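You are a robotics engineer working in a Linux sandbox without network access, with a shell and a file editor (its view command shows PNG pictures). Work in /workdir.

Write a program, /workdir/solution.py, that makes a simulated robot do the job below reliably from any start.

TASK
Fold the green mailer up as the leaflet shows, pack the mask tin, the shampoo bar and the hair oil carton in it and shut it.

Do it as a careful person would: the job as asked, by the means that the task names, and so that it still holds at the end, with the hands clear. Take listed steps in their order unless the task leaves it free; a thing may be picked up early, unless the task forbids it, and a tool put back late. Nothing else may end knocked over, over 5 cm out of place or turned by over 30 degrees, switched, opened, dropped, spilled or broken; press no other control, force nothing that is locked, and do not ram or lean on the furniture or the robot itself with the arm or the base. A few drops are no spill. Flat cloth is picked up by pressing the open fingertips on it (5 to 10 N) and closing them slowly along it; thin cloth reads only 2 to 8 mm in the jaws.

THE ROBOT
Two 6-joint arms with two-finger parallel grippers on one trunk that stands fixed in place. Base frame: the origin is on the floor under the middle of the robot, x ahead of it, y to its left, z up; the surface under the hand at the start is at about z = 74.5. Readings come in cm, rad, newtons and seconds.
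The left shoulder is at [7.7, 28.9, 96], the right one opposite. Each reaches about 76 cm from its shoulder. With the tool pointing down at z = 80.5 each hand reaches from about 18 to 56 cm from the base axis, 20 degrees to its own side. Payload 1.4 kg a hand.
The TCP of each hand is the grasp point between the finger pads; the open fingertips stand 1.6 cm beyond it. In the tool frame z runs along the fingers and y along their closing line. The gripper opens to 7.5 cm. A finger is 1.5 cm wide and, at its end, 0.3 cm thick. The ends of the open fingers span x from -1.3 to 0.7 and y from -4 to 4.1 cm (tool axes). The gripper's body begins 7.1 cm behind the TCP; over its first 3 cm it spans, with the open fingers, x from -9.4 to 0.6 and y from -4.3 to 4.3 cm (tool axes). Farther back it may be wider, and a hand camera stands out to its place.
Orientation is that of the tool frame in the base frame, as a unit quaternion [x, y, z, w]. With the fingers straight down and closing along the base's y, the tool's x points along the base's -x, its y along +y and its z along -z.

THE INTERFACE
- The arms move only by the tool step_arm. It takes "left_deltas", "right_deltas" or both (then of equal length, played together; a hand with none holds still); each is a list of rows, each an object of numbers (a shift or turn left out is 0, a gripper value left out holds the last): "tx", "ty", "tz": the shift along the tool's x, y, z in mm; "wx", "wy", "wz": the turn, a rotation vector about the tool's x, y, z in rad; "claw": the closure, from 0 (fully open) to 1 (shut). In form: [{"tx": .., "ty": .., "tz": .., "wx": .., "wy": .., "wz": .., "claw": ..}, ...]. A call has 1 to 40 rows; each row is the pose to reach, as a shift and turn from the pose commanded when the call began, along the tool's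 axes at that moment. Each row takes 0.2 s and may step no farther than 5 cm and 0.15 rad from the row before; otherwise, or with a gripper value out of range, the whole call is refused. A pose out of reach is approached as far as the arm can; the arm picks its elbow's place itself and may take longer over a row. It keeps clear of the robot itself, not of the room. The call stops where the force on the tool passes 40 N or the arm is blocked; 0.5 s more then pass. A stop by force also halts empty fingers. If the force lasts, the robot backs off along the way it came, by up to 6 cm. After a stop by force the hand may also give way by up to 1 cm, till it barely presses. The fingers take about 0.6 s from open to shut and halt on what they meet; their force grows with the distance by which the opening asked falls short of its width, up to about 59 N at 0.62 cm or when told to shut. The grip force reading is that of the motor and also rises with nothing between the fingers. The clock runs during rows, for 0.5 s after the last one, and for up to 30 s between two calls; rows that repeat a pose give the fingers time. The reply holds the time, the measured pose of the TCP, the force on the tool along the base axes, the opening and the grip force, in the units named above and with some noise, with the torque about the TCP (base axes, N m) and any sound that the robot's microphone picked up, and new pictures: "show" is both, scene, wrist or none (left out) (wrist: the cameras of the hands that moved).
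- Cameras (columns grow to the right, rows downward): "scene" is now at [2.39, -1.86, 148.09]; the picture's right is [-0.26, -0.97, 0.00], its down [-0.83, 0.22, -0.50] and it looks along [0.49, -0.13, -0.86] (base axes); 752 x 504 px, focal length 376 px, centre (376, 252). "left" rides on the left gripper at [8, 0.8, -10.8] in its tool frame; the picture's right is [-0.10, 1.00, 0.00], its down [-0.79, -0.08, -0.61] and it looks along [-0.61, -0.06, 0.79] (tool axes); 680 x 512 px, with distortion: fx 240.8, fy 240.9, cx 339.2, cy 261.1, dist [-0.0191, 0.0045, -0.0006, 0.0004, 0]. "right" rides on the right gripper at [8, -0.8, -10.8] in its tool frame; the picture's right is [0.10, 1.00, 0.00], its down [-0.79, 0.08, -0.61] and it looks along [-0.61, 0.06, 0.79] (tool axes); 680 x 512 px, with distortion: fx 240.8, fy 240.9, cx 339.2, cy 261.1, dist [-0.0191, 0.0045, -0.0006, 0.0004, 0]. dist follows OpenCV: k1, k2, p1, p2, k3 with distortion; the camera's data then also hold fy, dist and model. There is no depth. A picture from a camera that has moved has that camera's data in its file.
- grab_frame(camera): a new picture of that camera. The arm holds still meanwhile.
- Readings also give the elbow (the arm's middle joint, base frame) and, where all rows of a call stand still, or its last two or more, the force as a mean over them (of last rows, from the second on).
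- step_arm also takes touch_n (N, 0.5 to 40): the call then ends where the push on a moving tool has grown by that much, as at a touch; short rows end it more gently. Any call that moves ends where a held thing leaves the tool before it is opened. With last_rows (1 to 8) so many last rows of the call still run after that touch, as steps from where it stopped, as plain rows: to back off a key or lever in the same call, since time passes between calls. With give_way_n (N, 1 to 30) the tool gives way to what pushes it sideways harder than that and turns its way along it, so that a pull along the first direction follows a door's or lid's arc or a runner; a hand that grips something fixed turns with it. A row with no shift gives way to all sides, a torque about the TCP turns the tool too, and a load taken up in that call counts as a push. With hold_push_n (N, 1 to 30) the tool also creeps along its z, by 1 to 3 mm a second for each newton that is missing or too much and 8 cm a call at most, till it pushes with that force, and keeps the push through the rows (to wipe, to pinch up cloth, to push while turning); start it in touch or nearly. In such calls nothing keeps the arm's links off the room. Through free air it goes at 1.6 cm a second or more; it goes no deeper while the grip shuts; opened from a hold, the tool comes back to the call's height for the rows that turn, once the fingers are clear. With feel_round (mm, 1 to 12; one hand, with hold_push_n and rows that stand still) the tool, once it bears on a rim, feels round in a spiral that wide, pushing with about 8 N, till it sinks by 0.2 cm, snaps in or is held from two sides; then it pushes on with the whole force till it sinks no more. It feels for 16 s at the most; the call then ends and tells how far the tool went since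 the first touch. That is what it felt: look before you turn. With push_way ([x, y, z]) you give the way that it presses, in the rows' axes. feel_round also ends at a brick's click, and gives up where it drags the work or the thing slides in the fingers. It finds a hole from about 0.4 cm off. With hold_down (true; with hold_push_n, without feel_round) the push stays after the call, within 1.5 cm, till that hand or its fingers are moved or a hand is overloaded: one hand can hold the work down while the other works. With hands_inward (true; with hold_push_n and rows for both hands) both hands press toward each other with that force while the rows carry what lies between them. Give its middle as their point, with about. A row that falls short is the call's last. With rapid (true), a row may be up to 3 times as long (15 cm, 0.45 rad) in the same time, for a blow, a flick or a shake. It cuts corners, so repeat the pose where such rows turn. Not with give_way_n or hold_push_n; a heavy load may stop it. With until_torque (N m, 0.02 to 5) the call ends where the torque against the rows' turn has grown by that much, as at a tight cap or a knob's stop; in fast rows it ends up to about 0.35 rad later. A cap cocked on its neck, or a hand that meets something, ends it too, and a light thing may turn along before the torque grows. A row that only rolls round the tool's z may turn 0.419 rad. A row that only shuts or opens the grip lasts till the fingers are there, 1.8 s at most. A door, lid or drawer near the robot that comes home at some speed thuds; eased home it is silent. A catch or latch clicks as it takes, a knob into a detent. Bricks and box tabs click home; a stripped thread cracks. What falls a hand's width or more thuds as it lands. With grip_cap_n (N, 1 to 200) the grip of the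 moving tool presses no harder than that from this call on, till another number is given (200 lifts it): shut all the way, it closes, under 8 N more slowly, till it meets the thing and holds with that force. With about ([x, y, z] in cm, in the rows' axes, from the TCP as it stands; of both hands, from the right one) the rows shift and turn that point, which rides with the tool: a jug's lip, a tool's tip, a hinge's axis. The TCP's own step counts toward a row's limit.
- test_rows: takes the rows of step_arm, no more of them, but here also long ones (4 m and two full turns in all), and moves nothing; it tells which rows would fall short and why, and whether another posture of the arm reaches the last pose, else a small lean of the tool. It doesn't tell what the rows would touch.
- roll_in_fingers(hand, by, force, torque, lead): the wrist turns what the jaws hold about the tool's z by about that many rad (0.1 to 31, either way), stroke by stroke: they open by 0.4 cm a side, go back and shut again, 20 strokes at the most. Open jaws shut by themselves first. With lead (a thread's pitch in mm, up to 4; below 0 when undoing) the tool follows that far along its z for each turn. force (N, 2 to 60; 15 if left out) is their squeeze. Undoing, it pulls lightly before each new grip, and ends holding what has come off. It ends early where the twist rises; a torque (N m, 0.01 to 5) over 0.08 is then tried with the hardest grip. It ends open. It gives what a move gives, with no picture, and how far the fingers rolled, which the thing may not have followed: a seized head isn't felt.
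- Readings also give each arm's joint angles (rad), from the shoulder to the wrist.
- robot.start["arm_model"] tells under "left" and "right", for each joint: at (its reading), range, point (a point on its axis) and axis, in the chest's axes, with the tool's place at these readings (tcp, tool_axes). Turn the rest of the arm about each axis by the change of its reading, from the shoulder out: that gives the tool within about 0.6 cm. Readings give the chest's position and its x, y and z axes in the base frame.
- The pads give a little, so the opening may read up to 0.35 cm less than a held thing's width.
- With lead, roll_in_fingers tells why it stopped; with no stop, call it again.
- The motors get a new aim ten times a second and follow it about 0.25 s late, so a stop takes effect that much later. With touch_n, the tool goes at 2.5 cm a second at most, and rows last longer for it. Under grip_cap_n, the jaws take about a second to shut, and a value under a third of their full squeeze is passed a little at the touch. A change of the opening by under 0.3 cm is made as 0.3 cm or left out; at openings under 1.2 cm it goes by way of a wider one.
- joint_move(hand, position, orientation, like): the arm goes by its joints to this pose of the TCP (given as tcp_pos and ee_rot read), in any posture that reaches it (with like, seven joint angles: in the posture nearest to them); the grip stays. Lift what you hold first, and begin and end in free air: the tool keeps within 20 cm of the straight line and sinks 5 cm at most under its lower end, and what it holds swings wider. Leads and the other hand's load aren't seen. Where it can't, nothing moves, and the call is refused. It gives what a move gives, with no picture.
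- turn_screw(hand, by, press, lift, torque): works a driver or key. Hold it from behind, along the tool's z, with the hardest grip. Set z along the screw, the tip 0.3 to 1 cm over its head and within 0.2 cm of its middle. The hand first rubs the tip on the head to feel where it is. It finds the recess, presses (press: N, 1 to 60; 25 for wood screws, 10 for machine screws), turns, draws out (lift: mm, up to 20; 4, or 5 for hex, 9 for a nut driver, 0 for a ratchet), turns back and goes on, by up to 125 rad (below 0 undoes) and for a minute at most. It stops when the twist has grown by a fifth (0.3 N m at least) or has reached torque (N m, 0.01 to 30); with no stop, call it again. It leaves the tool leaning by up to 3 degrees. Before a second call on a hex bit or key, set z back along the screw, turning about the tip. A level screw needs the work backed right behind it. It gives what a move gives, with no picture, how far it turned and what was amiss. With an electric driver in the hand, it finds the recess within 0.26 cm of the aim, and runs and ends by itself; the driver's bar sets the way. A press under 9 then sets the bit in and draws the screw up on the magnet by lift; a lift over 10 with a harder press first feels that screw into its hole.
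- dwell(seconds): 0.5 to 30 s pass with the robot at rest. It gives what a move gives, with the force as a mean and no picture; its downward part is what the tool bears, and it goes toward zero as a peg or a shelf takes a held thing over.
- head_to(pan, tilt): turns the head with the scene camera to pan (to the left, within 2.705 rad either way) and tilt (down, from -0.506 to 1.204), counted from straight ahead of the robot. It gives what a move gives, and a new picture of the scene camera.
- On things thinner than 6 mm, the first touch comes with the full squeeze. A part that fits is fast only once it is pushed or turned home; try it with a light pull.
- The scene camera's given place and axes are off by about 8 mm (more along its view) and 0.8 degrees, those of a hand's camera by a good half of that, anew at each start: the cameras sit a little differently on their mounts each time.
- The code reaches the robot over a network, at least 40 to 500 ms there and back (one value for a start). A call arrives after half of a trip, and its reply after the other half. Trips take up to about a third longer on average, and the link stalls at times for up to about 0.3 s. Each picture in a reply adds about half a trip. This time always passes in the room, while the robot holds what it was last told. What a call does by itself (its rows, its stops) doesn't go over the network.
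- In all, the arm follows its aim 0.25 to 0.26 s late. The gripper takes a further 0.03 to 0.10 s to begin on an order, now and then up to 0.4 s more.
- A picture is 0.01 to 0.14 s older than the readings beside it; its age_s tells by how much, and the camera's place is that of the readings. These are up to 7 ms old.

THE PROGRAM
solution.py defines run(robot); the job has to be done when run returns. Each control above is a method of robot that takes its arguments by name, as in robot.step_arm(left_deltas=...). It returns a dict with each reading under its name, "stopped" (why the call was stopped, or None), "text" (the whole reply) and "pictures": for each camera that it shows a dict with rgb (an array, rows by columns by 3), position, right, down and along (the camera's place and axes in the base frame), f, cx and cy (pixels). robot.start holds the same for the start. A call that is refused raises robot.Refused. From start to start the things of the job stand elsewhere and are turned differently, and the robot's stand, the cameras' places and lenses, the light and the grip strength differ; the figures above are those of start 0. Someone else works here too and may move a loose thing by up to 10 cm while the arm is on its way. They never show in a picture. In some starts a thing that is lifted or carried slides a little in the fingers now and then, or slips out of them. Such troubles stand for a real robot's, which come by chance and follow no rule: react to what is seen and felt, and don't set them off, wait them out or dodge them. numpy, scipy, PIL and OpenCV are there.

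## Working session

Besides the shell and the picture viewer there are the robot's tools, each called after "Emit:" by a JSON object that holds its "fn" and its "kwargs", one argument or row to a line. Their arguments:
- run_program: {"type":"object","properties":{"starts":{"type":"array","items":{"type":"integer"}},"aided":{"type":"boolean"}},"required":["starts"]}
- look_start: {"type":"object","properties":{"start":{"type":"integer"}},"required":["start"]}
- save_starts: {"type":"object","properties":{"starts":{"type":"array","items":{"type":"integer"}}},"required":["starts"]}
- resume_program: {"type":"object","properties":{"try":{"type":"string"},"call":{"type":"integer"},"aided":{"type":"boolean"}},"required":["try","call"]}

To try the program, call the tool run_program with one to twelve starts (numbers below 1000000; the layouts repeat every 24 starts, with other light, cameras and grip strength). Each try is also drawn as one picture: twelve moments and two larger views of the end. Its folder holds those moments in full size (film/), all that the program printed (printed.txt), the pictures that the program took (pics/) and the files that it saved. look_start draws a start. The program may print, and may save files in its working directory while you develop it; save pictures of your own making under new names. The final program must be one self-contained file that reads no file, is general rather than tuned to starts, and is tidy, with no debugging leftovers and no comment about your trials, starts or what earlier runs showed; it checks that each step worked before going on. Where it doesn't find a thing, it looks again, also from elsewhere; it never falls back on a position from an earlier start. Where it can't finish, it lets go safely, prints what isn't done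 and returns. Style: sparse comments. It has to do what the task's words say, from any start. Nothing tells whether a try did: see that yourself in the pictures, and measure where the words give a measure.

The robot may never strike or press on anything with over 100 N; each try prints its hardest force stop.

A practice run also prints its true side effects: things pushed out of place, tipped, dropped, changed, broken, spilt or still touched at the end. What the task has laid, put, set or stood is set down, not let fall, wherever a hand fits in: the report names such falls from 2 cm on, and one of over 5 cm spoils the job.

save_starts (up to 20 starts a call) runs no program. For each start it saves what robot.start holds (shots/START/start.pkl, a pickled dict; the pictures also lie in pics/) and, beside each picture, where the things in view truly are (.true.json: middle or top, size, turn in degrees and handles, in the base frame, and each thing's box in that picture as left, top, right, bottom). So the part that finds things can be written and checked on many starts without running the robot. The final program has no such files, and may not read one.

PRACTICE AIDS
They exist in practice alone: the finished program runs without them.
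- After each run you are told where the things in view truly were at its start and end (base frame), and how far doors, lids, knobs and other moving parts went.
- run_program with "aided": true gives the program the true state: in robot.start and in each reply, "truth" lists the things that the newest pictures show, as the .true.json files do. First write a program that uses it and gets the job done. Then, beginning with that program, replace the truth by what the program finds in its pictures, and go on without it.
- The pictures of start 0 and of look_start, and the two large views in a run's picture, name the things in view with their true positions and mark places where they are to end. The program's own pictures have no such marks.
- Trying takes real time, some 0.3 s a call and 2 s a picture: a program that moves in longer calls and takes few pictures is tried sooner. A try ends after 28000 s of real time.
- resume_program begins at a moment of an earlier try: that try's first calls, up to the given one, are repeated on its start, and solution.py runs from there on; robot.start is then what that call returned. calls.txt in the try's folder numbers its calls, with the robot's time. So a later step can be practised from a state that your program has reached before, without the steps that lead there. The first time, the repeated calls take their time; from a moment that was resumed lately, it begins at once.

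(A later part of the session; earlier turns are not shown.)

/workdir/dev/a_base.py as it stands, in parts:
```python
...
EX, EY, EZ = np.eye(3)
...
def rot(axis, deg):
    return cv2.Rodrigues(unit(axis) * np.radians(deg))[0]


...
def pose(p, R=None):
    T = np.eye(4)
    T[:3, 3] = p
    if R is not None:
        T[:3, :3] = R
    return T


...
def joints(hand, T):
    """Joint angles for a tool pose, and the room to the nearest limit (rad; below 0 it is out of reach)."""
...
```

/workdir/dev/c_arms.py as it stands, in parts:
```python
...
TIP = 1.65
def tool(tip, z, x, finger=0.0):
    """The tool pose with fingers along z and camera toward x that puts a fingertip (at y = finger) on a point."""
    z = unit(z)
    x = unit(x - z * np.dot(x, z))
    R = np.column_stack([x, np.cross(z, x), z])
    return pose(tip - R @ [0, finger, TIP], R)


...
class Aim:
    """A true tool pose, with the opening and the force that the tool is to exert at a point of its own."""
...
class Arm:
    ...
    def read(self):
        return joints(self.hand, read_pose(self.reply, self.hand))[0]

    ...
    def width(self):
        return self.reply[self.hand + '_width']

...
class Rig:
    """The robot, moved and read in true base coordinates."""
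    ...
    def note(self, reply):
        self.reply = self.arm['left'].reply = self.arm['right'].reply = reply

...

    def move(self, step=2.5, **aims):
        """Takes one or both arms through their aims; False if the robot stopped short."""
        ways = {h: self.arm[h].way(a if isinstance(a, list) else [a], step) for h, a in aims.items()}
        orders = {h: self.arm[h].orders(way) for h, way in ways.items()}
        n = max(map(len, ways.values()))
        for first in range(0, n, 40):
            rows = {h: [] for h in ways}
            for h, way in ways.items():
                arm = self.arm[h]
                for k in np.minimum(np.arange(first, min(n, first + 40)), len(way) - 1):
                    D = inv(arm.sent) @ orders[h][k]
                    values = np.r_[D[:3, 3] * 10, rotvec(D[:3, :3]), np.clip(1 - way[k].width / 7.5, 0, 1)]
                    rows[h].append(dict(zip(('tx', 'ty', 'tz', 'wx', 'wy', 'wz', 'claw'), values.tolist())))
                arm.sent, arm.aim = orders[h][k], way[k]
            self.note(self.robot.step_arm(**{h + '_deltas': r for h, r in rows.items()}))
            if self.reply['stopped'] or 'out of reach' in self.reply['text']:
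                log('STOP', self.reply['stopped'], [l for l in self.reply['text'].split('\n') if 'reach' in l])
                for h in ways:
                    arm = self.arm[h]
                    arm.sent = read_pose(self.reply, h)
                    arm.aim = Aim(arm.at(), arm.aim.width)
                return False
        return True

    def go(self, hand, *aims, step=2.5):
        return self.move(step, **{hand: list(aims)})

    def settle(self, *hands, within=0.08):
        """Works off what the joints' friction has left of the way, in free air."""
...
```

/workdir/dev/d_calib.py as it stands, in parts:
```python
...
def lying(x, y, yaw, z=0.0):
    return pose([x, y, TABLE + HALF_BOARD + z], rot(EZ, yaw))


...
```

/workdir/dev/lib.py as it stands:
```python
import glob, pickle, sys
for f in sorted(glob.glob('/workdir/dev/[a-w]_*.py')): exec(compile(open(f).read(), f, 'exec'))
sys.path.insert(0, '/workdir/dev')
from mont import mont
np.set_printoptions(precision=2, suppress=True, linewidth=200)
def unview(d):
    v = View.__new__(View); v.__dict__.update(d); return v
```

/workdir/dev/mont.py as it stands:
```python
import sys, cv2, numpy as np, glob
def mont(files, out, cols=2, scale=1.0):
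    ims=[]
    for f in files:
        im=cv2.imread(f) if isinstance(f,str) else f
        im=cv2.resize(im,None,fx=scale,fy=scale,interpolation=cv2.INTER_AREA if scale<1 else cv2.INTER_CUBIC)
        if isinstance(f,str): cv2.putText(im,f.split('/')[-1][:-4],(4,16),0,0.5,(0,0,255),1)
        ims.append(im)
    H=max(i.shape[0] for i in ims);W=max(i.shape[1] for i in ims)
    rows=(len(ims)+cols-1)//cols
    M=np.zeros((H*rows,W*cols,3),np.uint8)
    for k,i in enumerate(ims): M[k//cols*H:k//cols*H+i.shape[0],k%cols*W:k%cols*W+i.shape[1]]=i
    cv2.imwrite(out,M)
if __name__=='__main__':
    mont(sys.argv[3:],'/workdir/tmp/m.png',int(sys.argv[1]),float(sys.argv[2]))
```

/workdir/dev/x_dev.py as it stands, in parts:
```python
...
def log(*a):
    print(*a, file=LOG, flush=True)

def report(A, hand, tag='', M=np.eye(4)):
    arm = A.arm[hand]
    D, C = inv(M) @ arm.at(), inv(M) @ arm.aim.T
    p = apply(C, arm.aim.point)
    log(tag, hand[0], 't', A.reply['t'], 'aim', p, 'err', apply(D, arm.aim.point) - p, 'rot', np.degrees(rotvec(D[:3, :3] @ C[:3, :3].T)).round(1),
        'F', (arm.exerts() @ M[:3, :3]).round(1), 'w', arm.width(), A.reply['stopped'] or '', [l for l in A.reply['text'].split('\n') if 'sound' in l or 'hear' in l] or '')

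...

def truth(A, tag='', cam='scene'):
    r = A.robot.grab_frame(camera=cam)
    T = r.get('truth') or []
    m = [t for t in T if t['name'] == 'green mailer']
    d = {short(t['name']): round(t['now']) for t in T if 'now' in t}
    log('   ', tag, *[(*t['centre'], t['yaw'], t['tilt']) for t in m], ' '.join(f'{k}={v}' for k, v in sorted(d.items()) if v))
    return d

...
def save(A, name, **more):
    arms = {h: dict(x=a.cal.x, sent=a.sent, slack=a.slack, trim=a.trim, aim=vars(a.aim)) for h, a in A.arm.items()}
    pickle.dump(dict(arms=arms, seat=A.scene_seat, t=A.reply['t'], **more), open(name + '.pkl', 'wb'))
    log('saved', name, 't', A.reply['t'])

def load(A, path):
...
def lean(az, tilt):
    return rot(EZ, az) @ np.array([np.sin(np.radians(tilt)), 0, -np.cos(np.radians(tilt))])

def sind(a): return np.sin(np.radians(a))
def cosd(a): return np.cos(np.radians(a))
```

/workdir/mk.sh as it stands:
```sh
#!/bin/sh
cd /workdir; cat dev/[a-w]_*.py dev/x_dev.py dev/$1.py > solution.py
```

```bash
cd /workdir && ./lg
```

```text
above r t 100.8 aim [1.  3.5 1. ] err [-0.04 -0.21 -0.05] rot [-0.3  0.   0.1] F [0.3 0.2 0.3] w 3.39  
settled r t 103.6 aim [1.  3.5 1. ] err [ 0.12  0.   -0.04] rot [-0.3  0.2 -0.3] F [-0.3 -0.  -0.8] w 3.39  
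touch r t 105.4 aim [ 1.   3.5 -0. ] err [ 0.   -0.25  0.63] rot [-0.6  0.4 -0.1] F [-1.   0.7 -5.1] w 3.39  
hold r t 108.0 aim [ 1.   3.5 -0. ] err [ 0.07 -0.02  0.62] rot [-0.5  0.7 -0.2] F [ -1.6   0.8 -14.9] w 3.39  
above l t 112.7 aim [ -3.   -11.4    0.99] err [-0.02 -0.31  0.06] rot [-0.   0.2  0. ] F [-0.2  0.8 -1.2] w 3.1  
settled l t 115.6 aim [ -3.   -11.4    0.99] err [-0.01 -0.04 -0.03] rot [ 0.3 -0.2  0.2] F [-0.1 -0.2  0.5] w 3.1  
     (41.1, -3.1, 74.6, -93.0, 0) 
down 0 l t 117.1 aim [ -3.   -11.4    0.39] err [ 0.11 -0.07  0.34] rot [ 0.5 -0.5  0. ] F [-0.3  0.2 -0.7] w 3.1  
down 0 l t 118.1 aim [ -3.   -11.4    0.19] err [ 0.1  -0.02  0.55] rot [ 0.6 -0.4  0.1] F [-0.2  0.5 -1.7] w 3.1  
down 1 l t 119.2 aim [ -3.   -12.85  -0.2 ] err [0.05 0.03 0.59] rot [ 0.5 -0.5  0.2] F [-0.1  0.4 -2.4] w 3.1  
down 2 l t 120.4 aim [ -3.   -12.85  -0.2 ] err [0.03 0.06 0.6 ] rot [ 0.4 -0.4  0.1] F [ 0.   0.4 -3.5] w 3.1  
down 4 l t 121.8 aim [ -3.   -12.85  -0.2 ] err [ 0.11 -0.    0.61] rot [ 0.3 -0.  -0. ] F [ 0.   1.  -7.2] w 3.1  
down 1 l t 123.5 aim [ -3.   -12.85  -0.2 ] err [0.03 0.08 0.59] rot [ 0.5 -0.1  0.1] F [ 0.1  0.6 -3.4] w 3.1  
     (41.2, -3.1, 74.6, -93.0, 0) 
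push 6.8 l t 125.5 aim [ -3.   -12.45  -0.2 ] err [0.23 0.31 0.57] rot [ 0.6 -0.7  0.1] F [-0.1  1.2 -2.5] w 3.1  
push 6.3 l t 126.6 aim [ -3.   -11.95  -0.2 ] err [ 0.18 -0.16  0.53] rot [ 0.1 -0.2 -0.2] F [-0.2  2.  -3.8] w 3.13  
push 6.3 l t 128.2 aim [ -3.   -11.95  -0.2 ] err [-0.03  0.25  0.56] rot [0.1 0.2 0.1] F [ 0.3  3.1 -3.6] w 3.13  
push 6.3 l t 129.7 aim [ -3.   -11.95  -0.2 ] err [-0.1   0.23  0.52] rot [0.  0.6 0.1] F [ 0.4  4.8 -4.1] w 3.13  
     (41.2, -3.1, 74.6, -93.0, 0) 
 l t 131.6 aim [ -3.   -11.93   0.55] err [-0.06  0.27 -0.1 ] rot [ 0.3 -0.1  0. ] F [0.1 3.2 1. ] w 3.13  
    up 5 (41.2, -3.1, 74.7, -93.0, 0) FW=1
 l t 133.1 aim [ -3.   -11.85   1.09] err [-0.09  0.21 -0.35] rot [ 0.1 -0.1  0. ] F [0.  2.9 1.8] w 3.13  
    up 10 (41.2, -3.1, 74.7, -93.0, 0) FW=4
 l t 135.1 aim [ -3.   -11.57   2.15] err [0.4  1.68 0.35] rot [ 3.  -1.3  0.4] F [0.  0.7 0.7] w 3.1  
    up 20 (41.2, -3.1, 74.6, -93.0, 0) FW=1
 l t 137.0 aim [ -3.   -11.11   3.15] err [0.54 1.68 0.09] rot [ 3.5 -1.6  0.2] F [-0.3 -0.2  1.3] w 3.1  
    up 30 (41.2, -3.1, 74.6, -93.0, 0) FW=1
 l t 139.1 aim [ -3.   -10.1    4.45] err [ 0.19  1.27 -0.3 ] rot [ 2.7 -0.8  0.6] F [-0.1 -0.4  1.1] w 3.1  
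    up 45 (41.2, -3.1, 74.6, -93.0, 0) FW=1
 l t 141.1 aim [-3.   -8.8   5.46] err [-0.03  0.68 -0.6 ] rot [ 1.  -0.2  0.4] F [ 0.1 -0.1  0.2] w 3.1  
    up 60 (41.2, -3.1, 74.6, -93.0, 0) FW=1
    off (41.2, -3.1, 74.6, -93.0, 0) FW=1
saved front t 142.6
```

```bash
cd /workdir && ls runs/015_start13/pics | grep png; python3 - <<'E'
import cv2,glob,numpy as np
fs=sorted(glob.glob('/workdir/runs/015_start13/pics/*left.png'))
ims=[cv2.resize(cv2.imread(f)[170:330,230:450],None,fx=2.3,fy=2.3,interpolation=cv2.INTER_CUBIC) for f in fs[-10:-4]]
cv2.imwrite('/workdir/tmp/m.png',np.vstack([np.hstack(ims[:3]),np.hstack(ims[3:])]))
E
```

```text
071_scene.png
085_left.png
093_left.png
099_left.png
101_left.png
103_left.png
105_left.png
108_left.png
110_left.png
112_left.png
114_left.png
```

View /workdir/tmp/m.png

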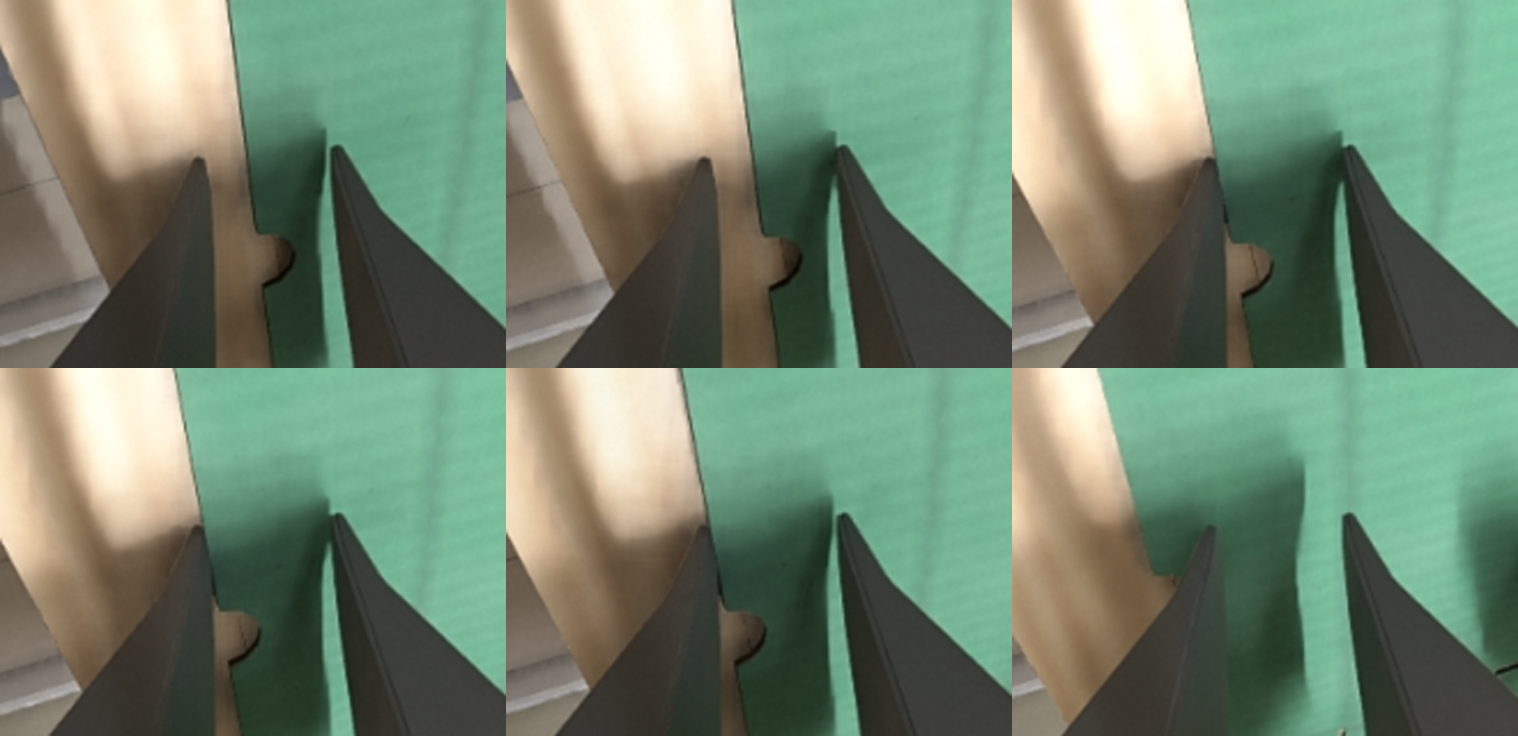

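```bash
cd /workdir && cat > dev/e1.py <<'E'

def run(robot):
    A = Rig(robot)
    M = load(A, '013_start13/moved')['M']; R = M[:3, :3]
    H = lambda z, f=0: Aim(M @ tool(np.array([1, 3.5, z]), lean(200, 35), -EZ), 3.5, [0, 0, -f])
    A.go('right', H(12), H(1))
    A.go('right', H(0.5, 18), step=0.5); report(A, 'right', 'hold', M)
    def P(r, th, tilt, fin, dz=0, f=0, down=0):
        p = np.array([-3, -5.4 - r * cosd(th), r * sind(th) + dz + 0.35])
        T = tool(p, lean(90, tilt), -EX, fin)
        if T[2, 1] > 0: fin = -fin; T = tool(p, lean(90, tilt), -EX, fin)
        return Aim(M @ T, 2 * abs(fin), R @ [0, f * cosd(th), -f * sind(th) - down], [0, fin, TIP])
    for tilt, N, fin in ((15, 9, 1.5), (5, 4, 3), (5, 9, 3), (27, 9, 1.5)):
        log('tilt', tilt, N)
        A.go('left', P(7.5, 0, tilt, fin, 5), P(7.5, 0, tilt, fin, .3))
        A.go('left', P(7.2, 0, tilt, fin, -.2, 0, 1), P(6.3, 0, tilt, fin, -.2, 1, 1), P(6.3, 0, tilt, fin, -.2, N, 1), step=0.4); report(A, 'left', 'push', M)
        for th in (3, 6, 9, 12, 15):
            A.go('left', P(6.3, th, tilt, fin, 0, N), step=0.2); report(A, 'left', '', M); d = truth(A, f'up {th}', 'left')
            if th > 6 and d['FW'] < 2: break
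        A.go('left', P(6.3, th, tilt, fin, 0, 0), P(8, th, tilt, fin)); T = truth(A, 'off', 'left')
E
./mk.sh e1
```

```text
(no output)
```

Emit:
{"fn": "resume_program", "kwargs": {
  "try": "013_start13",
  "call": 55,
  "aided": true
}}

```text
start 13: the program ran to its end; ended at 162 s after 50 calls; force stops 0; side effects: mailer is still touched; picture: runs/016_start13/film.png
truly, at the start (base frame, cm): green mailer middle [38.9, -7.1, 74.6], turned -90.0 degrees; mask tin middle [38.2, -43.1, 75.7], turned 57.0 degrees; green mailer inside top [39.3, -7.1, 74.8], turned -90.0 degrees; shampoo bar middle [55.9, 18.4, 75.5], turned -15.0 degrees; hair oil carton middle [60.5, 10.7, 75.6], turned 95.0 degrees; green mailer right front ear middle [30.2, -19.0, 74.6], turned to -0.0 degrees (shut 90.0, open 0.0); green mailer right outer wall middle [38.8, -20.1, 74.6], turned to -0.0 degrees (shut 90.0, open 0.0); green mailer front wall middle [30.1, -7.0, 74.6], turned to 0.0 degrees (shut 90.0, open 0.0); green mailer right wall top middle [38.8, -23.6, 74.6], turned to 0.0 degrees (shut 90.0, open 0.0); green mailer right inner wall middle [38.7, -27.0, 74.6], turned to 0.0 degrees (shut 90.0, open 0.0); green mailer right back ear middle [47.5, -19.2, 74.6], turned to 0.0 degrees (shut 90.0, open 0.0); green mailer back wall middle [47.7, -7.2, 74.6], turned to -0.0 degrees (shut 90.0, open 0.0); green mailer left front ear middle [30.4, 5.0, 74.6], turned to -0.0 degrees (shut 90.0, open 0.0); green mailer left outer wall middle [39.0, 5.9, 74.6], turned to -0.0 degrees (shut 90.0, open 0.0); green mailer right lid wing middle [56.3, -18.3, 74.6], turned to 0.0 degrees (shut 90.0, open 0.0); green mailer left wall top middle [39.1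, 9.4, 74.6], turned to 0.0 degrees (shut 90.0, open 0.0)
truly, at the end (base frame, cm): green mailer middle [41.6, -3.1, 74.6], turned -95.0 degrees; green mailer inside top [42.0, -3.1, 74.8], turned -95.0 degrees; shampoo bar middle [55.9, 18.4, 75.5], turned -15.0 degrees; hair oil carton middle [60.6, 11.1, 75.6], turned 90.0 degrees; green mailer back wall middle [50.3, -3.8, 74.7], turned to 0.0 degrees (shut 90.0, open 0.0); green mailer front wall middle [32.8, -2.4, 74.7], turned to 0.4 degrees (shut 90.0, open 0.0); green mailer left front ear middle [33.9, 9.6, 74.7], turned to 0.0 degrees (shut 90.0, open 0.0); green mailer right back ear middle [49.2, -15.8, 74.7], turned to 0.3 degrees (shut 90.0, open 0.0); green mailer right outer wall middle [40.5, -16.0, 74.7], turned to 0.1 degrees (shut 90.0, open 0.0); green mailer lid middle [58.9, -4.5, 74.7], turned to -0.1 degrees (shut 90.0, open 0.0); green mailer right wall top middle [40.2, -19.5, 74.7], turned to -0.0 degrees (shut 90.0, open 0.0); green mailer left back ear middle [51.2, 8.2, 74.7], turned to 0.0 degrees (shut 90.0, open 0.0); green mailer left outer wall middle [42.6, 9.9, 74.7], turned to 0.0 degrees (shut 90.0, open 0.0); green mailer right front ear middle [31.9, -14.3, 74.7], turned to 0.0 degrees (shut 90.0, open 0.0); green mailer right lid wing middle [58.1, -15.5, 74.7], turned to 0.2 degrees (shut 90.0, open 0.0); green mailer right inner wall middle [39.9, -22.9, 74.7], turned to -0.0 degrees (shut 90.0, open 0.0)
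truly, parts that move: green mailer right front ear turns from 90 (shut) to 0 (open) degrees: -0 at the start, -0 to -0 on the way, 0 at the end; green mailer right outer wall turns from 90 (shut) to 0 (open) degrees: -0 at the start, -0 to 0.1 on the way, 0.1 at the end; green mailer front wall turns from 90 (shut) to 0 (open) degrees: 0 at the start, 0 to 8.5 on the way, 0.4 at the end; green mailer right wall top turns from 90 (shut) to 0 (open) degrees: 0 at the start, 0 to 0 on the way, -0 at the end; green mailer right inner wall turns from 90 (shut) to 0 (open) degrees: 0 at the start, 0 to 0 on the way, -0 at the end; green mailer right back ear turns from 90 (shut) to 0 (open) degrees: 0 at the start, 0 to 0.3 on the way, 0.3 at the end; green mailer back wall turns from 90 (shut) to 0 (open) degrees: -0 at the start, -0 to 0.1 on the way, 0 at the end; green mailer left front ear turns from 90 (shut) to 0 (open) degrees: -0 at the start, -0 to -0 on the way, 0 at the end
```

```bash
cd /workdir && ./lg | sed 's/(41[^)]*)//'
```

```text
hold r t 105.2 aim [1.  3.5 0.5] err [-0.24 -0.41  0.1 ] rot [-0.3  0.1  0.8] F [  0.1   0.9 -17.2] w 3.39  
tilt 15 9
push l t 114.4 aim [ -3.   -11.7    0.15] err [-0.3   0.01  0.11] rot [-0.4  1.   0.1] F [ 0.4  9.6 -2.6] w 3.19  
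 l t 116.0 aim [ -3.   -11.69   0.68] err [-0.36  0.06 -0.26] rot [-0.1  0.8  0.4] F [0.3 8.7 0.4] w 3.16  
    up 3  FW=1
 l t 117.3 aim [ -3.   -11.67   1.01] err [-0.37  0.09 -0.33] rot [-0.   0.6  0.4] F [0.2 8.3 1. ] w 3.16  
    up 6  FW=4
 l t 118.6 aim [ -3.   -11.62   1.34] err [-0.42  0.09 -0.51] rot [-0.   0.8  0.1] F [0.3 7.9 1.1] w 3.16  
    up 9  FW=5
 l t 119.9 aim [ -3.   -11.56   1.66] err [-0.46  0.16 -0.65] rot [0.  0.7 0.3] F [0.3 7.5 1.5] w 3.16  
    up 12  FW=6
 l t 121.2 aim [ -3.   -11.49   1.98] err [-0.5   0.17 -0.76] rot [-0.   0.6  0.1] F [0.3 7.  2.1] w 3.16  
    up 15  FW=8
    off  
tilt 5 4
STOP None ['left hand out of reach, approached as far as the arm can: row 12 (row 12: the arm would meet the other arm; short by 0.5 cm and 0.017 rad)']
push l t 128.3 aim [-2.93 -8.35  0.45] err [0. 0. 0.] rot [0. 0. 0.] F [0.1 0.1 0.4] w 6.06  
STOP None ['left hand out of reach, approached as far as the arm can: row 2 (row 2: the arm would meet the other arm; short by 0.4 cm and 0.0 rad)']
 l t 129.6 aim [-2.93 -8.33  0.49] err [0. 0. 0.] rot [0. 0. 0.] F [ 0.   0.3 -0.1] w 6.06  
    up 3  
STOP None ['left hand out of reach, approached as far as the arm can: row 4 (row 4: the arm would meet the other arm; short by 0.3 cm and 0.017 rad)']
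 l t 131.7 aim [-2.92 -8.32  0.52] err [0. 0. 0.] rot [0. 0. 0.] F [-0.1  0.4 -0.3] w 6.06  
    up 6  
STOP None ['left hand out of reach, approached as far as the arm can: row 4 (row 4: the arm would meet the other arm; short by 0.5 cm and 0.017 rad)']
 l t 133.7 aim [-2.94 -8.26  0.57] err [0. 0. 0.] rot [0. 0. 0.] F [-0.3  0.6 -1.6] w 6.06  
    up 9  
STOP None ['left hand out of reach, approached as far as the arm can: row 1 (row 1: the arm would meet the other arm; short by 1.4 cm and 0.017 rad)']
    off  
tilt 5 9
STOP None ['left hand out of reach, approached as far as the arm can: row 8 (row 8: the arm would meet the other arm; short by 0.6 cm and 0.017 rad)']
push l t 139.7 aim [-2.45 -6.85  1.02] err [0. 0. 0.] rot [0. 0. 0.] F [0.1 0.  0.5] w 6.03  
STOP None ['left hand out of reach, approached as far as the arm can: row 2 (row 2: the arm would meet the other arm; short by 0.3 cm and 0.0 rad)']
 l t 141.0 aim [-2.45 -6.85  1.02] err [0. 0. 0.] rot [0. 0. 0.] F [-0.2  0.5 -0.2] w 6.03  
    up 3  
STOP None ['left hand out of reach, approached as far as the arm can: row 3 (row 3: the arm would meet the other arm; short by 0.5 cm and 0.017 rad)']
 l t 142.8 aim [-2.43 -6.87  1.  ] err [0. 0. 0.] rot [0. 0. 0.] F [-0.3  0.6 -1.1] w 6.03  
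    up 6  
STOP None ['left hand out of reach, approached as far as the arm can: row 1 (row 1: the arm would meet the other arm; short by 0.4 cm and 0.0 rad)']
 l t 144.4 aim [-2.42 -6.85  1.03] err [0. 0. 0.] rot [0. 0. 0.] F [-0.3  0.7 -1.5] w 6.03  
    up 9  
    off  
tilt 27 9
push l t 152.7 aim [ -3.   -11.7    0.15] err [-0.02  0.32  0.23] rot [ 0.4  0.6 -0.1] F [ 0.3  9.1 -2. ] w 3.1  
 l t 154.3 aim [ -3.   -11.69   0.68] err [-0.06  0.36 -0.27] rot [ 0.4  0.6 -0.2] F [0.1 7.8 0.5] w 3.1  
    up 3  
 l t 155.6 aim [ -3.   -11.67   1.01] err [-0.1   0.37 -0.41] rot [0.2 0.5 0.1] F [0.1 7.5 0.9] w 3.1  
    up 6  FW=2
 l t 156.9 aim [ -3.   -11.62   1.34] err [-0.08  0.37 -0.54] rot [-0.   0.2  0.1] F [0.  6.8 1.7] w 3.1  
    up 9  FW=4
 l t 158.2 aim [ -3.   -11.56   1.66] err [-0.11  0.34 -0.71] rot [-0.2  0.2  0.1] F [-0.   6.4  2.1] w 3.1  
    up 12  FW=5
 l t 159.8 aim [ -3.   -11.49   1.98] err [0.36 3.14 0.36] rot [ 5.7 -1.1  1.8] F [0.3 0.1 3.2] w 3.04  
    up 15  
    off  
```

```bash
cd /workdir
cat > tmp/r.py <<'E'
exec(open('dev/lib.py').read())
def pin(M, x, roll, side, w, cam):
    R = rot(EX, -roll) @ rot(EY, -side) @ np.column_stack([-EX*cam, EY*cam, -EZ])
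    return M @ pose(np.array([x, -5.2, 0.15]) - R @ [0, cam*w/2, TIP], R)
for cx in (36,40,44):
  M=lying(cx,0,-90)
  for x in (-3,-7):
    for side in (0,15,30,40):
        print(cx,x,side,[round(joints('left',pin(M,x,r,side,7,1))[1],2) for r in (-20,0,15,25,35,45)])
E
python3 tmp/r.py
```

```text
36 -3 0 [np.float64(1.0), np.float64(0.9), np.float64(0.61), np.float64(0.39), np.float64(0.15), np.float64(-0.15)]
36 -3 15 [np.float64(0.71), np.float64(0.95), np.float64(0.9), np.float64(0.67), np.float64(0.42), np.float64(0.14)]
36 -3 30 [np.float64(0.47), np.float64(0.72), np.float64(0.95), np.float64(0.87), np.float64(0.7), np.float64(0.42)]
36 -3 40 [np.float64(0.36), np.float64(0.58), np.float64(0.81), np.float64(0.74), np.float64(0.65), np.float64(0.57)]
36 -7 0 [np.float64(0.82), np.float64(0.97), np.float64(0.68), np.float64(0.46), np.float64(0.23), np.float64(-0.04)]
36 -7 15 [np.float64(0.56), np.float64(0.81), np.float64(0.92), np.float64(0.69), np.float64(0.44), np.float64(0.17)]
36 -7 30 [np.float64(0.34), np.float64(0.61), np.float64(0.86), np.float64(0.87), np.float64(0.66), np.float64(0.39)]
36 -7 40 [np.float64(0.24), np.float64(0.5), np.float64(0.74), np.float64(0.73), np.float64(0.66), np.float64(0.54)]
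40 -3 0 [np.float64(1.08), np.float64(0.84), np.float64(0.51), np.float64(0.26), np.float64(-0.04), np.float64(-0.46)]
40 -3 15 [np.float64(0.8), np.float64(1.08), np.float64(0.79), np.float64(0.54), np.float64(0.26), np.float64(-0.08)]
40 -3 30 [np.float64(0.58), np.float64(0.86), np.float64(0.97), np.float64(0.81), np.float64(0.54), np.float64(0.23)]
40 -3 40 [np.float64(0.47), np.float64(0.73), np.float64(0.83), np.float64(0.73), np.float64(0.65), np.float64(0.44)]
40 -7 0 [np.float64(0.91), np.float64(0.91), np.float64(0.58), np.float64(0.34), np.float64(0.07), np.float64(-0.27)]
40 -7 15 [np.float64(0.66), np.float64(0.95), np.float64(0.82), np.float64(0.57), np.float64(0.3), np.float64(-0.01)]
40 -7 30 [np.float64(0.46), np.float64(0.76), np.float64(0.96), np.float64(0.79), np.float64(0.51), np.float64(0.22)]
40 -7 40 [np.float64(0.37), np.float64(0.66), np.float64(0.81), np.float64(0.73), np.float64(0.66), np.float64(0.37)]
44 -3 0 [np.float64(1.19), np.float64(0.76), np.float64(0.39), np.float64(0.08), np.float64(-0.34), np.float64(-0.5)]
44 -3 15 [np.float64(0.92), np.float64(1.06), np.float64(0.67), np.float64(0.39), np.float64(0.05), np.float64(-0.39)]
44 -3 30 [np.float64(0.71), np.float64(1.02), np.float64(0.95), np.float64(0.67), np.float64(0.36), np.float64(-0.01)]
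44 -3 40 [np.float64(0.61), np.float64(0.9), np.float64(0.82), np.float64(0.73), np.float64(0.56), np.float64(0.23)]
44 -7 0 [np.float64(1.02), np.float64(0.84), np.float64(0.47), np.float64(0.2), np.float64(-0.16), np.float64(-0.49)]
44 -7 15 [np.float64(0.78), np.float64(1.1), np.float64(0.71), np.float64(0.43), np.float64(0.12), np.float64(-0.33)]
44 -7 30 [np.float64(0.6), np.float64(0.92), np.float64(0.93), np.float64(0.65), np.float64(0.35), np.float64(0.01)]
44 -7 40 [np.float64(0.52), np.float64(0.83), np.float64(0.8), np.float64(0.74), np.float64(0.5), np.float64(0.17)]
```

```bash
cd /workdir && python3 - <<'E'
s=open('/workdir/dev/c_arms.py').read()
s=s.replace("def move(self, step=2.5, **aims):","def move(self, step=2.5, grip=None, **aims):")
s=s.replace("self.note(self.robot.step_arm(**{h + '_deltas': r for h, r in rows.items()}))","self.note(self.robot.step_arm(**{h + '_deltas': r for h, r in rows.items()}, **({'grip_cap_n': grip} if grip else {})))")
s=s.replace("""    def go(self, hand, *aims, step=2.5):
        return self.move(step, **{hand: list(aims)})""","""    def go(self, hand, *aims, step=2.5, grip=None):
        return self.move(step, grip, **{hand: list(aims)})""")
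open('/workdir/dev/c_arms.py','w').write(s)
s=open('/workdir/dev/x_dev.py').read()
s=s.replace("'w', arm.width(),","'w', arm.width(), A.reply[hand + '_grasp_force'],")
s=s.replace("    log('   ', tag, *[(*t['centre'], t['yaw'], t['tilt']) for t in m],","    p = [(*t['centre'], t['yaw'], t['tilt']) for t in m]\n    if p == SEEN[0]: p = []\n    elif p: SEEN[0] = p\n    log('   ', tag, *p,").replace("def truth(","SEEN = [None]\ndef truth(")
open('/workdir/dev/x_dev.py','w').write(s)
E
cat > dev/e1.py <<'E'

def run(robot):
    A = Rig(robot)
    M = load(A, '013_start13/moved')['M']; R = M[:3, :3]; L = A.arm['left']
    def P(roll, w, ask=None, dz=0, f=14, side=20):
        Q = rot(EX, -roll) @ rot(EY, -side) @ np.column_stack([-EX, EY, -EZ])
        T = pose(np.array([-3, -4.9, 0.65 + dz]) - Q @ [0, w / 2, TIP], Q)
        return Aim(M @ T, w if ask is None else ask, [0, 0, -f], [0, w / 2, TIP])
    A.go('left', P(-3, 7.5, dz=8, f=0), P(-3, 7.5, dz=0.6, f=0)); A.settle('left')
    A.go('left', P(-3, 7.5), step=0.4); report(A, 'left', 'pin', M); truth(A, '', 'left')
    w = 6.8
    for cycle in range(4):
        A.go('left', P(-3, w, max(0, w - 1.5)), step=0.4, grip=7); A.go('left', L.aim); report(A, 'left', 'grab', M); truth(A, '', 'left')
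        w = L.width()
        if w < 1: break
        for roll in ((5, 12, 20, 30, 40) if cycle == 0 else (20, 40)):
            A.go('left', P(roll, w, max(0, w - 1.5)), step=0.5); report(A, 'left', f'roll {roll}', M); truth(A, '', 'left')
        w = L.width()
        A.go('left', P(40, w, w), P(40, 7.5), step=0.5); truth(A, 'open', 'left')
        A.go('left', P(-3, 7.5), step=1); report(A, 'left', 'back', M); d = truth(A, '', 'left')
        w = 0.6 + 6.3 * cosd(d['FW'])
    save(A, 'front', M=M)
E
./mk.sh e1
```

```text
(no output)
```

Emit:
{"fn": "resume_program", "kwargs": {
  "try": "013_start13",
  "call": 55,
  "aided": true
}}

```text
start 13: the program crashed; ended at 119 s after 17 calls; force stops 0; side effects: mailer is still touched; picture: runs/017_start13/film.png
truly, at the start (base frame, cm): green mailer middle [38.9, -7.1, 74.6], turned -90.0 degrees; mask tin middle [38.2, -43.1, 75.7], turned 57.0 degrees; green mailer inside top [39.3, -7.1, 74.8], turned -90.0 degrees; shampoo bar middle [55.9, 18.4, 75.5], turned -15.0 degrees; hair oil carton middle [60.5, 10.7, 75.6], turned 95.0 degrees; green mailer right front ear middle [30.2, -19.0, 74.6], turned to -0.0 degrees (shut 90.0, open 0.0); green mailer right outer wall middle [38.8, -20.1, 74.6], turned to -0.0 degrees (shut 90.0, open 0.0); green mailer front wall middle [30.1, -7.0, 74.6], turned to 0.0 degrees (shut 90.0, open 0.0); green mailer right wall top middle [38.8, -23.6, 74.6], turned to 0.0 degrees (shut 90.0, open 0.0); green mailer right inner wall middle [38.7, -27.0, 74.6], turned to 0.0 degrees (shut 90.0, open 0.0); green mailer right back ear middle [47.5, -19.2, 74.6], turned to 0.0 degrees (shut 90.0, open 0.0); green mailer back wall middle [47.7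, -7.2, 74.6], turned to -0.0 degrees (shut 90.0, open 0.0); green mailer left front ear middle [30.4, 5.0, 74.6], turned to -0.0 degrees (shut 90.0, open 0.0); green mailer left outer wall middle [39.0, 5.9, 74.6], turned to -0.0 degrees (shut 90.0, open 0.0); green mailer right lid wing middle [56.3, -18.3, 74.6], turned to 0.0 degrees (shut 90.0, open 0.0); green mailer left wall top middle [39.1, 9.4, 74.6], turned to 0.0 degrees (shut 90.0, open 0.0)
truly, at the end (base frame, cm): green mailer middle [40.9, -3.1, 74.7], turned -93.0 degrees; mask tin middle [38.2, -43.1, 75.7], turned 57.0 degrees; green mailer inside top [41.3, -3.2, 74.8], turned -93.0 degrees; shampoo bar middle [55.9, 18.4, 75.5], turned -15.0 degrees; hair oil carton middle [60.6, 11.2, 75.6], turned 89.0 degrees; green mailer front wall middle [32.2, -2.6, 74.7], turned to 0.1 degrees (shut 90.0, open 0.0); green mailer left front ear middle [33.0, 9.3, 74.7], turned to 0.0 degrees (shut 90.0, open 0.0); green mailer left outer wall middle [41.7, 9.8, 74.7], turned to 0.1 degrees (shut 90.0, open 0.0); green mailer left wall top middle [41.9, 13.3, 74.7], turned to -0.0 degrees (shut 90.0, open 0.0); green mailer right front ear middle [31.6, -14.6, 74.7], turned to 0.0 degrees (shut 90.0, open 0.0); green mailer back wall middle [49.7, -3.6, 74.7], turned to -0.0 degrees (shut 90.0, open 0.0); green mailer left inner wall middle [42.0, 16.7, 74.7], turned to -0.0 degrees (shut 90.0, open 0.0); green mailer left back ear middle [50.3, 8.4, 74.7], turned to 0.0 degrees (shut 90.0, open 0.0); green mailer right outer wall middle [40.2, -16.1, 74.7], turned to 0.0 degrees (shut 90.0, open 0.0); green mailer right inner wall middle [39.8, -23.0, 74.7], turned to -0.0 degrees (shut 90.0, open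 0.0); green mailer right wall top middle [40.0, -19.6, 74.7], turned to -0.0 degrees (shut 90.0, open 0.0)
truly, parts that move: green mailer right front ear turns from 90 (shut) to 0 (open) degrees: -0 at the start, -0 to -0 on the way, 0 at the end; green mailer right outer wall turns from 90 (shut) to 0 (open) degrees: -0 at the start, -0 to -0 on the way, 0 at the end; green mailer front wall turns from 90 (shut) to 0 (open) degrees: 0 at the start, 0 to 15.1 on the way, 0.1 at the end; green mailer right wall top turns from 90 (shut) to 0 (open) degrees: 0 at the start, 0 to 0 on the way, -0 at the end; green mailer right inner wall turns from 90 (shut) to 0 (open) degrees: 0 at the start, 0 to 0 on the way, -0 at the end; green mailer right back ear turns from 90 (shut) to 0 (open) degrees: 0 at the start, 0 to 0.3 on the way, 0.3 at the end; green mailer back wall turns from 90 (shut) to 0 (open) degrees: -0 at the start, -0 to -0 on the way, -0 at the end; green mailer left front ear turns from 90 (shut) to 0 (open) degrees: -0 at the start, -0 to -0 on the way, 0 at the end
Traceback (most recent call last):
  File "solution.py", line 559, in run
    A.go('left', P(roll, w, max(0, w - 1.5)), step=0.5); report(A, 'left', f'roll {roll}', M); truth(A, '', 'left')
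    ~~~~^^^^^^^^^^^^^^^^^^^^^^^^^^^^^^^^^^^^^^^^^^^^^^^
  File "solution.py", line 428, in go
    return self.move(step, grip, **{hand: list(aims)})
           ~~~~~~~~~^^^^^^^^^^^^^^^^^^^^^^^^^^^^^^^^^^
  File "solution.py", line 406, in move
    orders = {h: self.arm[h].orders(way) for h, way in ways.items()}
                 ~~~~~~~~~~~~~~~~~~^^^^^
  File "solution.py", line 372, in orders
    raise Trouble(f'a move is out of the {self.hand} arm\'s reach')
<run_path>.Trouble: a move is out of the left arm's reach
```

```bash
cd /workdir && ./lg
```

```text
pin l t 107.5 aim [-3.   -4.9   0.65] err [ 0.15 -0.46  0.18] rot [-0.9  0.1 -0.4] F [  0.1   1.2 -16.7] w 7.51 0.1  
     (41.1, -3.1, 74.6, -93.0, 0) 
grab l t 110.2 aim [-3.   -4.9   0.65] err [-0.09 -0.39  0.12] rot [-1.2  0.4 -0.1] F [  0.4   1.2 -16.9] w 6.26 8.3  
     (41.0, -3.1, 74.7, -93.0, 0) 
roll 5 l t 112.2 aim [-3.   -4.9   0.65] err [-0.17 -0.62  0.07] rot [-1.   1.1 -0.4] F [  0.3   0.7 -16. ] w 6.23 7.7  
     (41.1, -3.1, 74.6, -93.0, 0) FW=8
roll 12 l t 113.9 aim [-3.   -4.9   0.65] err [-0.19 -0.56  0.04] rot [-0.4  1.3 -0.6] F [  0.1   0.3 -14.3] w 6.21 6.2  
     FW=15
roll 20 l t 115.9 aim [-3.   -4.9   0.65] err [-0.23 -0.06 -0.23] rot [-0.6  0.3  0.1] F [  0.1  -0.1 -14.4] w 4.64 0.1  
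     (40.9, -3.1, 74.7, -93.0, 0) 
roll 30 l t 118.1 aim [-3.   -4.9   0.65] err [-0.33 -0.12 -0.39] rot [-0.2  1.1  0. ] F [  0.2   0.1 -13.3] w 4.61 0.1  
     
```

```bash
cd /workdir && cat > dev/e1.py <<'E'

def run(robot):
    A = Rig(robot)
    M = load(A, '013_start13/moved')['M']; R = M[:3, :3]; L = A.arm['left']
    def P(roll, w, ask=None, dz=0, f=24, side=20, fy=0):
        Q = rot(EX, -roll) @ rot(EY, -side) @ np.column_stack([-EX, EY, -EZ])
        T = pose(np.array([-4, -4.75, 0.7 + dz]) - Q @ [0, w / 2, TIP], Q)
        return Aim(M @ T, w if ask is None else ask, R @ [0, fy, -f], [0, w / 2, TIP])
    A.go('left', P(-4, 7.5, dz=8, f=0), P(-4, 7.5, dz=0.6, f=0)); A.settle('left')
    A.go('left', P(-4, 7.5, f=4), P(-4, 7.5), step=0.4); report(A, 'left', 'pin', M); truth(A, '', 'left')
    w = 6.8
    for cycle in range(4):
        A.go('left', P(-4, w, max(0, w - 1.5), fy=2), step=0.4, grip=14); A.go('left', L.aim); report(A, 'left', 'grab', M); truth(A, '', 'left')
        w = L.width()
        if w < 1: break
        for roll in ((5, 10, 15, 20, 25, 30, 36) if cycle == 0 else (18, 36)):
            A.go('left', P(roll, w, max(0, w - 1.5), fy=2), step=0.5); report(A, 'left', f'roll {roll}', M); d = truth(A, '', 'left')
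            if L.width() < w - 1.2: break
        w = L.width()
        A.go('left', P(roll, w, w), P(roll, 7.5), step=0.5); truth(A, 'open', 'left')
        A.go('left', P(-4, 7.5), step=1); report(A, 'left', 'back', M); d = truth(A, '', 'left')
        w = 0.6 + 6.3 * cosd(d['FW'])
        if d['FW'] < 3: break
    save(A, 'front', M=M)
E
./mk.sh e1
```

```text
(no output)
```

Emit:
{"fn": "resume_program", "kwargs": {
  "try": "013_start13",
  "call": 55,
  "aided": true
}}

```text
start 13: the program ran to its end; ended at 186 s after 58 calls; force stops 0; side effects: mailer is still touched; mailer front is still touched; picture: runs/018_start13/film.png
truly, at the start (base frame, cm): green mailer middle [38.9, -7.1, 74.6], turned -90.0 degrees; mask tin middle [38.2, -43.1, 75.7], turned 57.0 degrees; green mailer inside top [39.3, -7.1, 74.8], turned -90.0 degrees; shampoo bar middle [55.9, 18.4, 75.5], turned -15.0 degrees; hair oil carton middle [60.5, 10.7, 75.6], turned 95.0 degrees; green mailer right front ear middle [30.2, -19.0, 74.6], turned to -0.0 degrees (shut 90.0, open 0.0); green mailer right outer wall middle [38.8, -20.1, 74.6], turned to -0.0 degrees (shut 90.0, open 0.0); green mailer front wall middle [30.1, -7.0, 74.6], turned to 0.0 degrees (shut 90.0, open 0.0); green mailer right wall top middle [38.8, -23.6, 74.6], turned to 0.0 degrees (shut 90.0, open 0.0); green mailer right inner wall middle [38.7, -27.0, 74.6], turned to 0.0 degrees (shut 90.0, open 0.0); green mailer right back ear middle [47.5, -19.2, 74.6], turned to 0.0 degrees (shut 90.0, open 0.0); green mailer back wall middle [47.7, -7.2, 74.6], turned to -0.0 degrees (shut 90.0, open 0.0); green mailer left front ear middle [30.4, 5.0, 74.6], turned to -0.0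 degrees (shut 90.0, open 0.0); green mailer left outer wall middle [39.0, 5.9, 74.6], turned to -0.0 degrees (shut 90.0, open 0.0); green mailer right lid wing middle [56.3, -18.3, 74.6], turned to 0.0 degrees (shut 90.0, open 0.0); green mailer left wall top middle [39.1, 9.4, 74.6], turned to 0.0 degrees (shut 90.0, open 0.0)
truly, at the end (base frame, cm): green mailer middle [41.0, -3.1, 74.7], turned -93.0 degrees; mask tin middle [38.2, -43.1, 75.7], turned 57.0 degrees; green mailer inside top [41.4, -3.1, 74.8], turned -93.0 degrees; shampoo bar middle [55.9, 18.4, 75.5], turned -15.0 degrees; hair oil carton middle [60.6, 11.3, 75.6], turned 88.0 degrees; green mailer left front ear middle [33.2, 9.3, 76.0], turned to 0.0 degrees (shut 90.0, open 0.0); green mailer front wall middle [32.5, -2.7, 76.0], turned to 26.2 degrees (shut 90.0, open 0.0); green mailer left outer wall middle [41.6, 9.9, 74.7], turned to 0.7 degrees (shut 90.0, open 0.0); green mailer left wall top middle [41.8, 13.4, 74.7], turned to -0.0 degrees (shut 90.0, open 0.0); green mailer left inner wall middle [42.0, 16.8, 74.8], turned to -0.0 degrees (shut 90.0, open 0.0); green mailer right front ear middle [32.0, -14.6, 76.0], turned to 0.0 degrees (shut 90.0, open 0.0); green mailer left back ear middle [50.2, 8.5, 74.7], turned to 0.0 degrees (shut 90.0, open 0.0); green mailer back wall middle [49.8, -3.5, 74.7], turned to -0.1 degrees (shut 90.0, open 0.0); green mailer right outer wall middle [40.3, -16.1, 74.7], turned to 0.6 degrees (shut 90.0, open 0.0); green mailer right inner wall middle [40.0, -23.0, 74.8], turned to -0.1 degrees (shut 90.0, open 0.0); green mailer right wall top middle [40.1, -19.5, 74.7], turned to -0.1 degrees (shut 90.0, open 0.0)
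truly, parts that move: green mailer right front ear turns from 90 (shut) to 0 (open) degrees: -0 at the start, -0 to -0 on the way, 0 at the end; green mailer right outer wall turns from 90 (shut) to 0 (open) degrees: -0 at the start, -0 to 0.9 on the way, 0.6 at the end; green mailer front wall turns from 90 (shut) to 0 (open) degrees: 0 at the start, 0 to 59.7 on the way, 26.2 at the end; green mailer right wall top turns from 90 (shut) to 0 (open) degrees: 0 at the start, -0.1 to 0 on the way, -0.1 at the end; green mailer right inner wall turns from 90 (shut) to 0 (open) degrees: 0 at the start, -0.1 to 0 on the way, -0.1 at the end; green mailer right back ear turns from 90 (shut) to 0 (open) degrees: 0 at the start, 0 to 0.3 on the way, 0.3 at the end; green mailer back wall turns from 90 (shut) to 0 (open) degrees: -0 at the start, -0.6 to -0 on the way, -0.1 at the end; green mailer left front ear turns from 90 (shut) to 0 (open) degrees: -0 at the start, -0 to -0 on the way, 0 at the end
```

```bash
cd /workdir && ./lg
```

```text
pin l t 110.5 aim [-4.   -4.75  0.7 ] err [-0.06 -0.4  -0.27] rot [-2.4 -0.9  0.4] F [ -0.6  -0.2 -24.1] w 7.48 0.1  
     (41.1, -3.1, 74.6, -93.0, 0) 
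grab l t 113.8 aim [-4.   -4.75  0.7 ] err [-0.27 -0.53 -0.14] rot [-2.1 -0.1  0.7] F [ -0.2   2.3 -25.4] w 6.79 9.7  
     (41.0, -3.1, 74.6, -93.0, 0) 
roll 5 l t 116.6 aim [-4.   -4.75  0.7 ] err [-0.27 -0.23  0.07] rot [-0.4  1.2  0.4] F [  0.    2.2 -26.1] w 6.73 13.8  
     FW=8
roll 10 l t 118.5 aim [-4.   -4.75  0.7 ] err [-0.28 -0.11  0.09] rot [0.2 1.3 0.3] F [ -0.1   1.9 -24.9] w 6.7 12.8  
     FW=14
roll 15 l t 120.5 aim [-4.   -4.75  0.7 ] err [-0.34 -0.15  0.09] rot [-0.   1.3  0. ] F [  0.    2.  -24.9] w 6.67 10.5  
     FW=19
roll 20 l t 122.5 aim [-4.   -4.75  0.7 ] err [-0.39 -0.18  0.06] rot [-0.1  1.5 -0. ] F [  0.1   2.  -24.8] w 6.61 8.7  
     FW=25
roll 25 l t 124.5 aim [-4.   -4.75  0.7 ] err [-0.5  -0.54 -0.17] rot [-1.2  1.5 -0.2] F [ -0.1   2.  -24.6] w 5.8 0.1  
     (41.1, -3.1, 74.7, -93.0, 0) FW=5 ROW=1
roll 30 l t 126.4 aim [-4.   -4.75  0.7 ] err [-0.56 -0.41 -0.35] rot [-1.3  1.6  0.3] F [  0.    1.9 -24.6] w 5.31 0.1  
     FW=5 ROW=1
    open FW=5 ROW=1
back l t 132.3 aim [-4.   -4.75  0.7 ] err [-1.31 -1.32 -0.2 ] rot [-2.8  2.9  0.8] F [  0.4   1.  -28.2] w 7.48 0.1  
     (41.1, -3.1, 74.7, -93.0, 1) FW=5 ROW=1
grab l t 135.7 aim [-4.   -4.75  0.7 ] err [-1.61 -1.05 -0.39] rot [-2.4  4.   1. ] F [  0.7   2.7 -27.9] w 5.97 13.8  
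     (40.9, -3.1, 74.8, -93.0, 2) BW=-1 FW=5 LOW=1 ROW=1
roll 18 l t 140.1 aim [-4.   -4.75  0.7 ] err [-1.59 -1.13  0.07] rot [-1.8  4.1 -0.7] F [  0.6   1.9 -25.3] w 5.92 11.0  
     (40.9, -3.1, 74.7, -93.0, 0) FW=25 LOW=1 ROW=1
roll 36 l t 143.7 aim [-4.   -4.75  0.7 ] err [-1.8  -1.25  0.13] rot [-2.2  4.1 -2. ] F [  0.8   2.4 -23.5] w 5.92 10.3  
     (41.0, -3.1, 74.6, -93.0, 0) FW=43 LOW=1 ROW=1
    open (41.0, -3.1, 74.7, -93.0, 0) FW=15 LOW=1 ROW=1
back l t 149.8 aim [-4.   -4.75  0.7 ] err [-1.59 -1.44 -0.1 ] rot [-3.3  3.   0.9] F [  0.6   1.1 -28.5] w 7.48 0.0  
     (41.0, -3.1, 74.8, -93.0, 2) FW=12 LOW=1 ROW=1
grab l t 153.1 aim [-4.   -4.75  0.7 ] err [-1.86 -1.02 -0.37] rot [-2.   4.3  1. ] F [  0.7   2.4 -27.4] w 5.89 11.7  
     (40.9, -3.1, 74.8, -93.0, 1) FW=12 LOW=1 ROW=1
roll 18 l t 157.7 aim [-4.   -4.75  0.7 ] err [-1.88 -1.08  0.06] rot [-1.6  4.8 -1. ] F [  0.9   1.7 -25.5] w 5.89 10.7  
     (40.9, -3.1, 74.7, -93.0, 0) FW=33 LOW=1 ROW=1
roll 36 l t 161.3 aim [-4.   -4.75  0.7 ] err [-2.12 -1.22  0.13] rot [-2.   5.1 -2.1] F [  1.2   2.3 -23.3] w 5.86 9.7  
     (41.0, -3.1, 74.6, -93.0, 0) FW=51 LOW=1 ROW=1
    open (41.0, -3.1, 74.7, -93.0, 0) FW=23 LOW=1 ROW=1
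back l t 167.6 aim [-4.   -4.75  0.7 ] err [-1.69 -1.47 -0.32] rot [-3.5  3.5  1.1] F [  0.6   1.  -28.4] w 7.48 0.2  
     FW=18 LOW=1 ROW=1
grab l t 170.9 aim [-4.   -4.75  0.7 ] err [-1.89 -0.92 -0.3 ] rot [-1.8  4.2  1. ] F [  0.8   2.2 -27. ] w 5.74 13.4  
     FW=19 LOW=1 ROW=1
roll 18 l t 175.4 aim [-4.   -4.75  0.7 ] err [-1.91 -1.01  0.04] rot [-1.6  5.  -1.2] F [  1.    1.6 -26.1] w 5.71 11.6  
     FW=41 LOW=1 ROW=1
roll 36 l t 179.4 aim [-4.   -4.75  0.7 ] err [-2.07 -1.13  0.1 ] rot [-2.2  4.5 -2.5] F [  1.2   1.8 -24.6] w 5.6 13.9  
     (41.0, -3.1, 74.6, -93.0, 0) FW=60 LOW=1 ROW=1
    open (41.0, -3.1, 74.7, -93.0, 0) FW=29 LOW=1 ROW=1
back l t 185.7 aim [-4.   -4.75  0.7 ] err [-1.59 -1.26 -0.17] rot [-2.5  3.5  0.8] F [  0.6   0.8 -28. ] w 7.45 0.0  
     FW=26 LOW=1 ROW=1
saved front t 185.7
```

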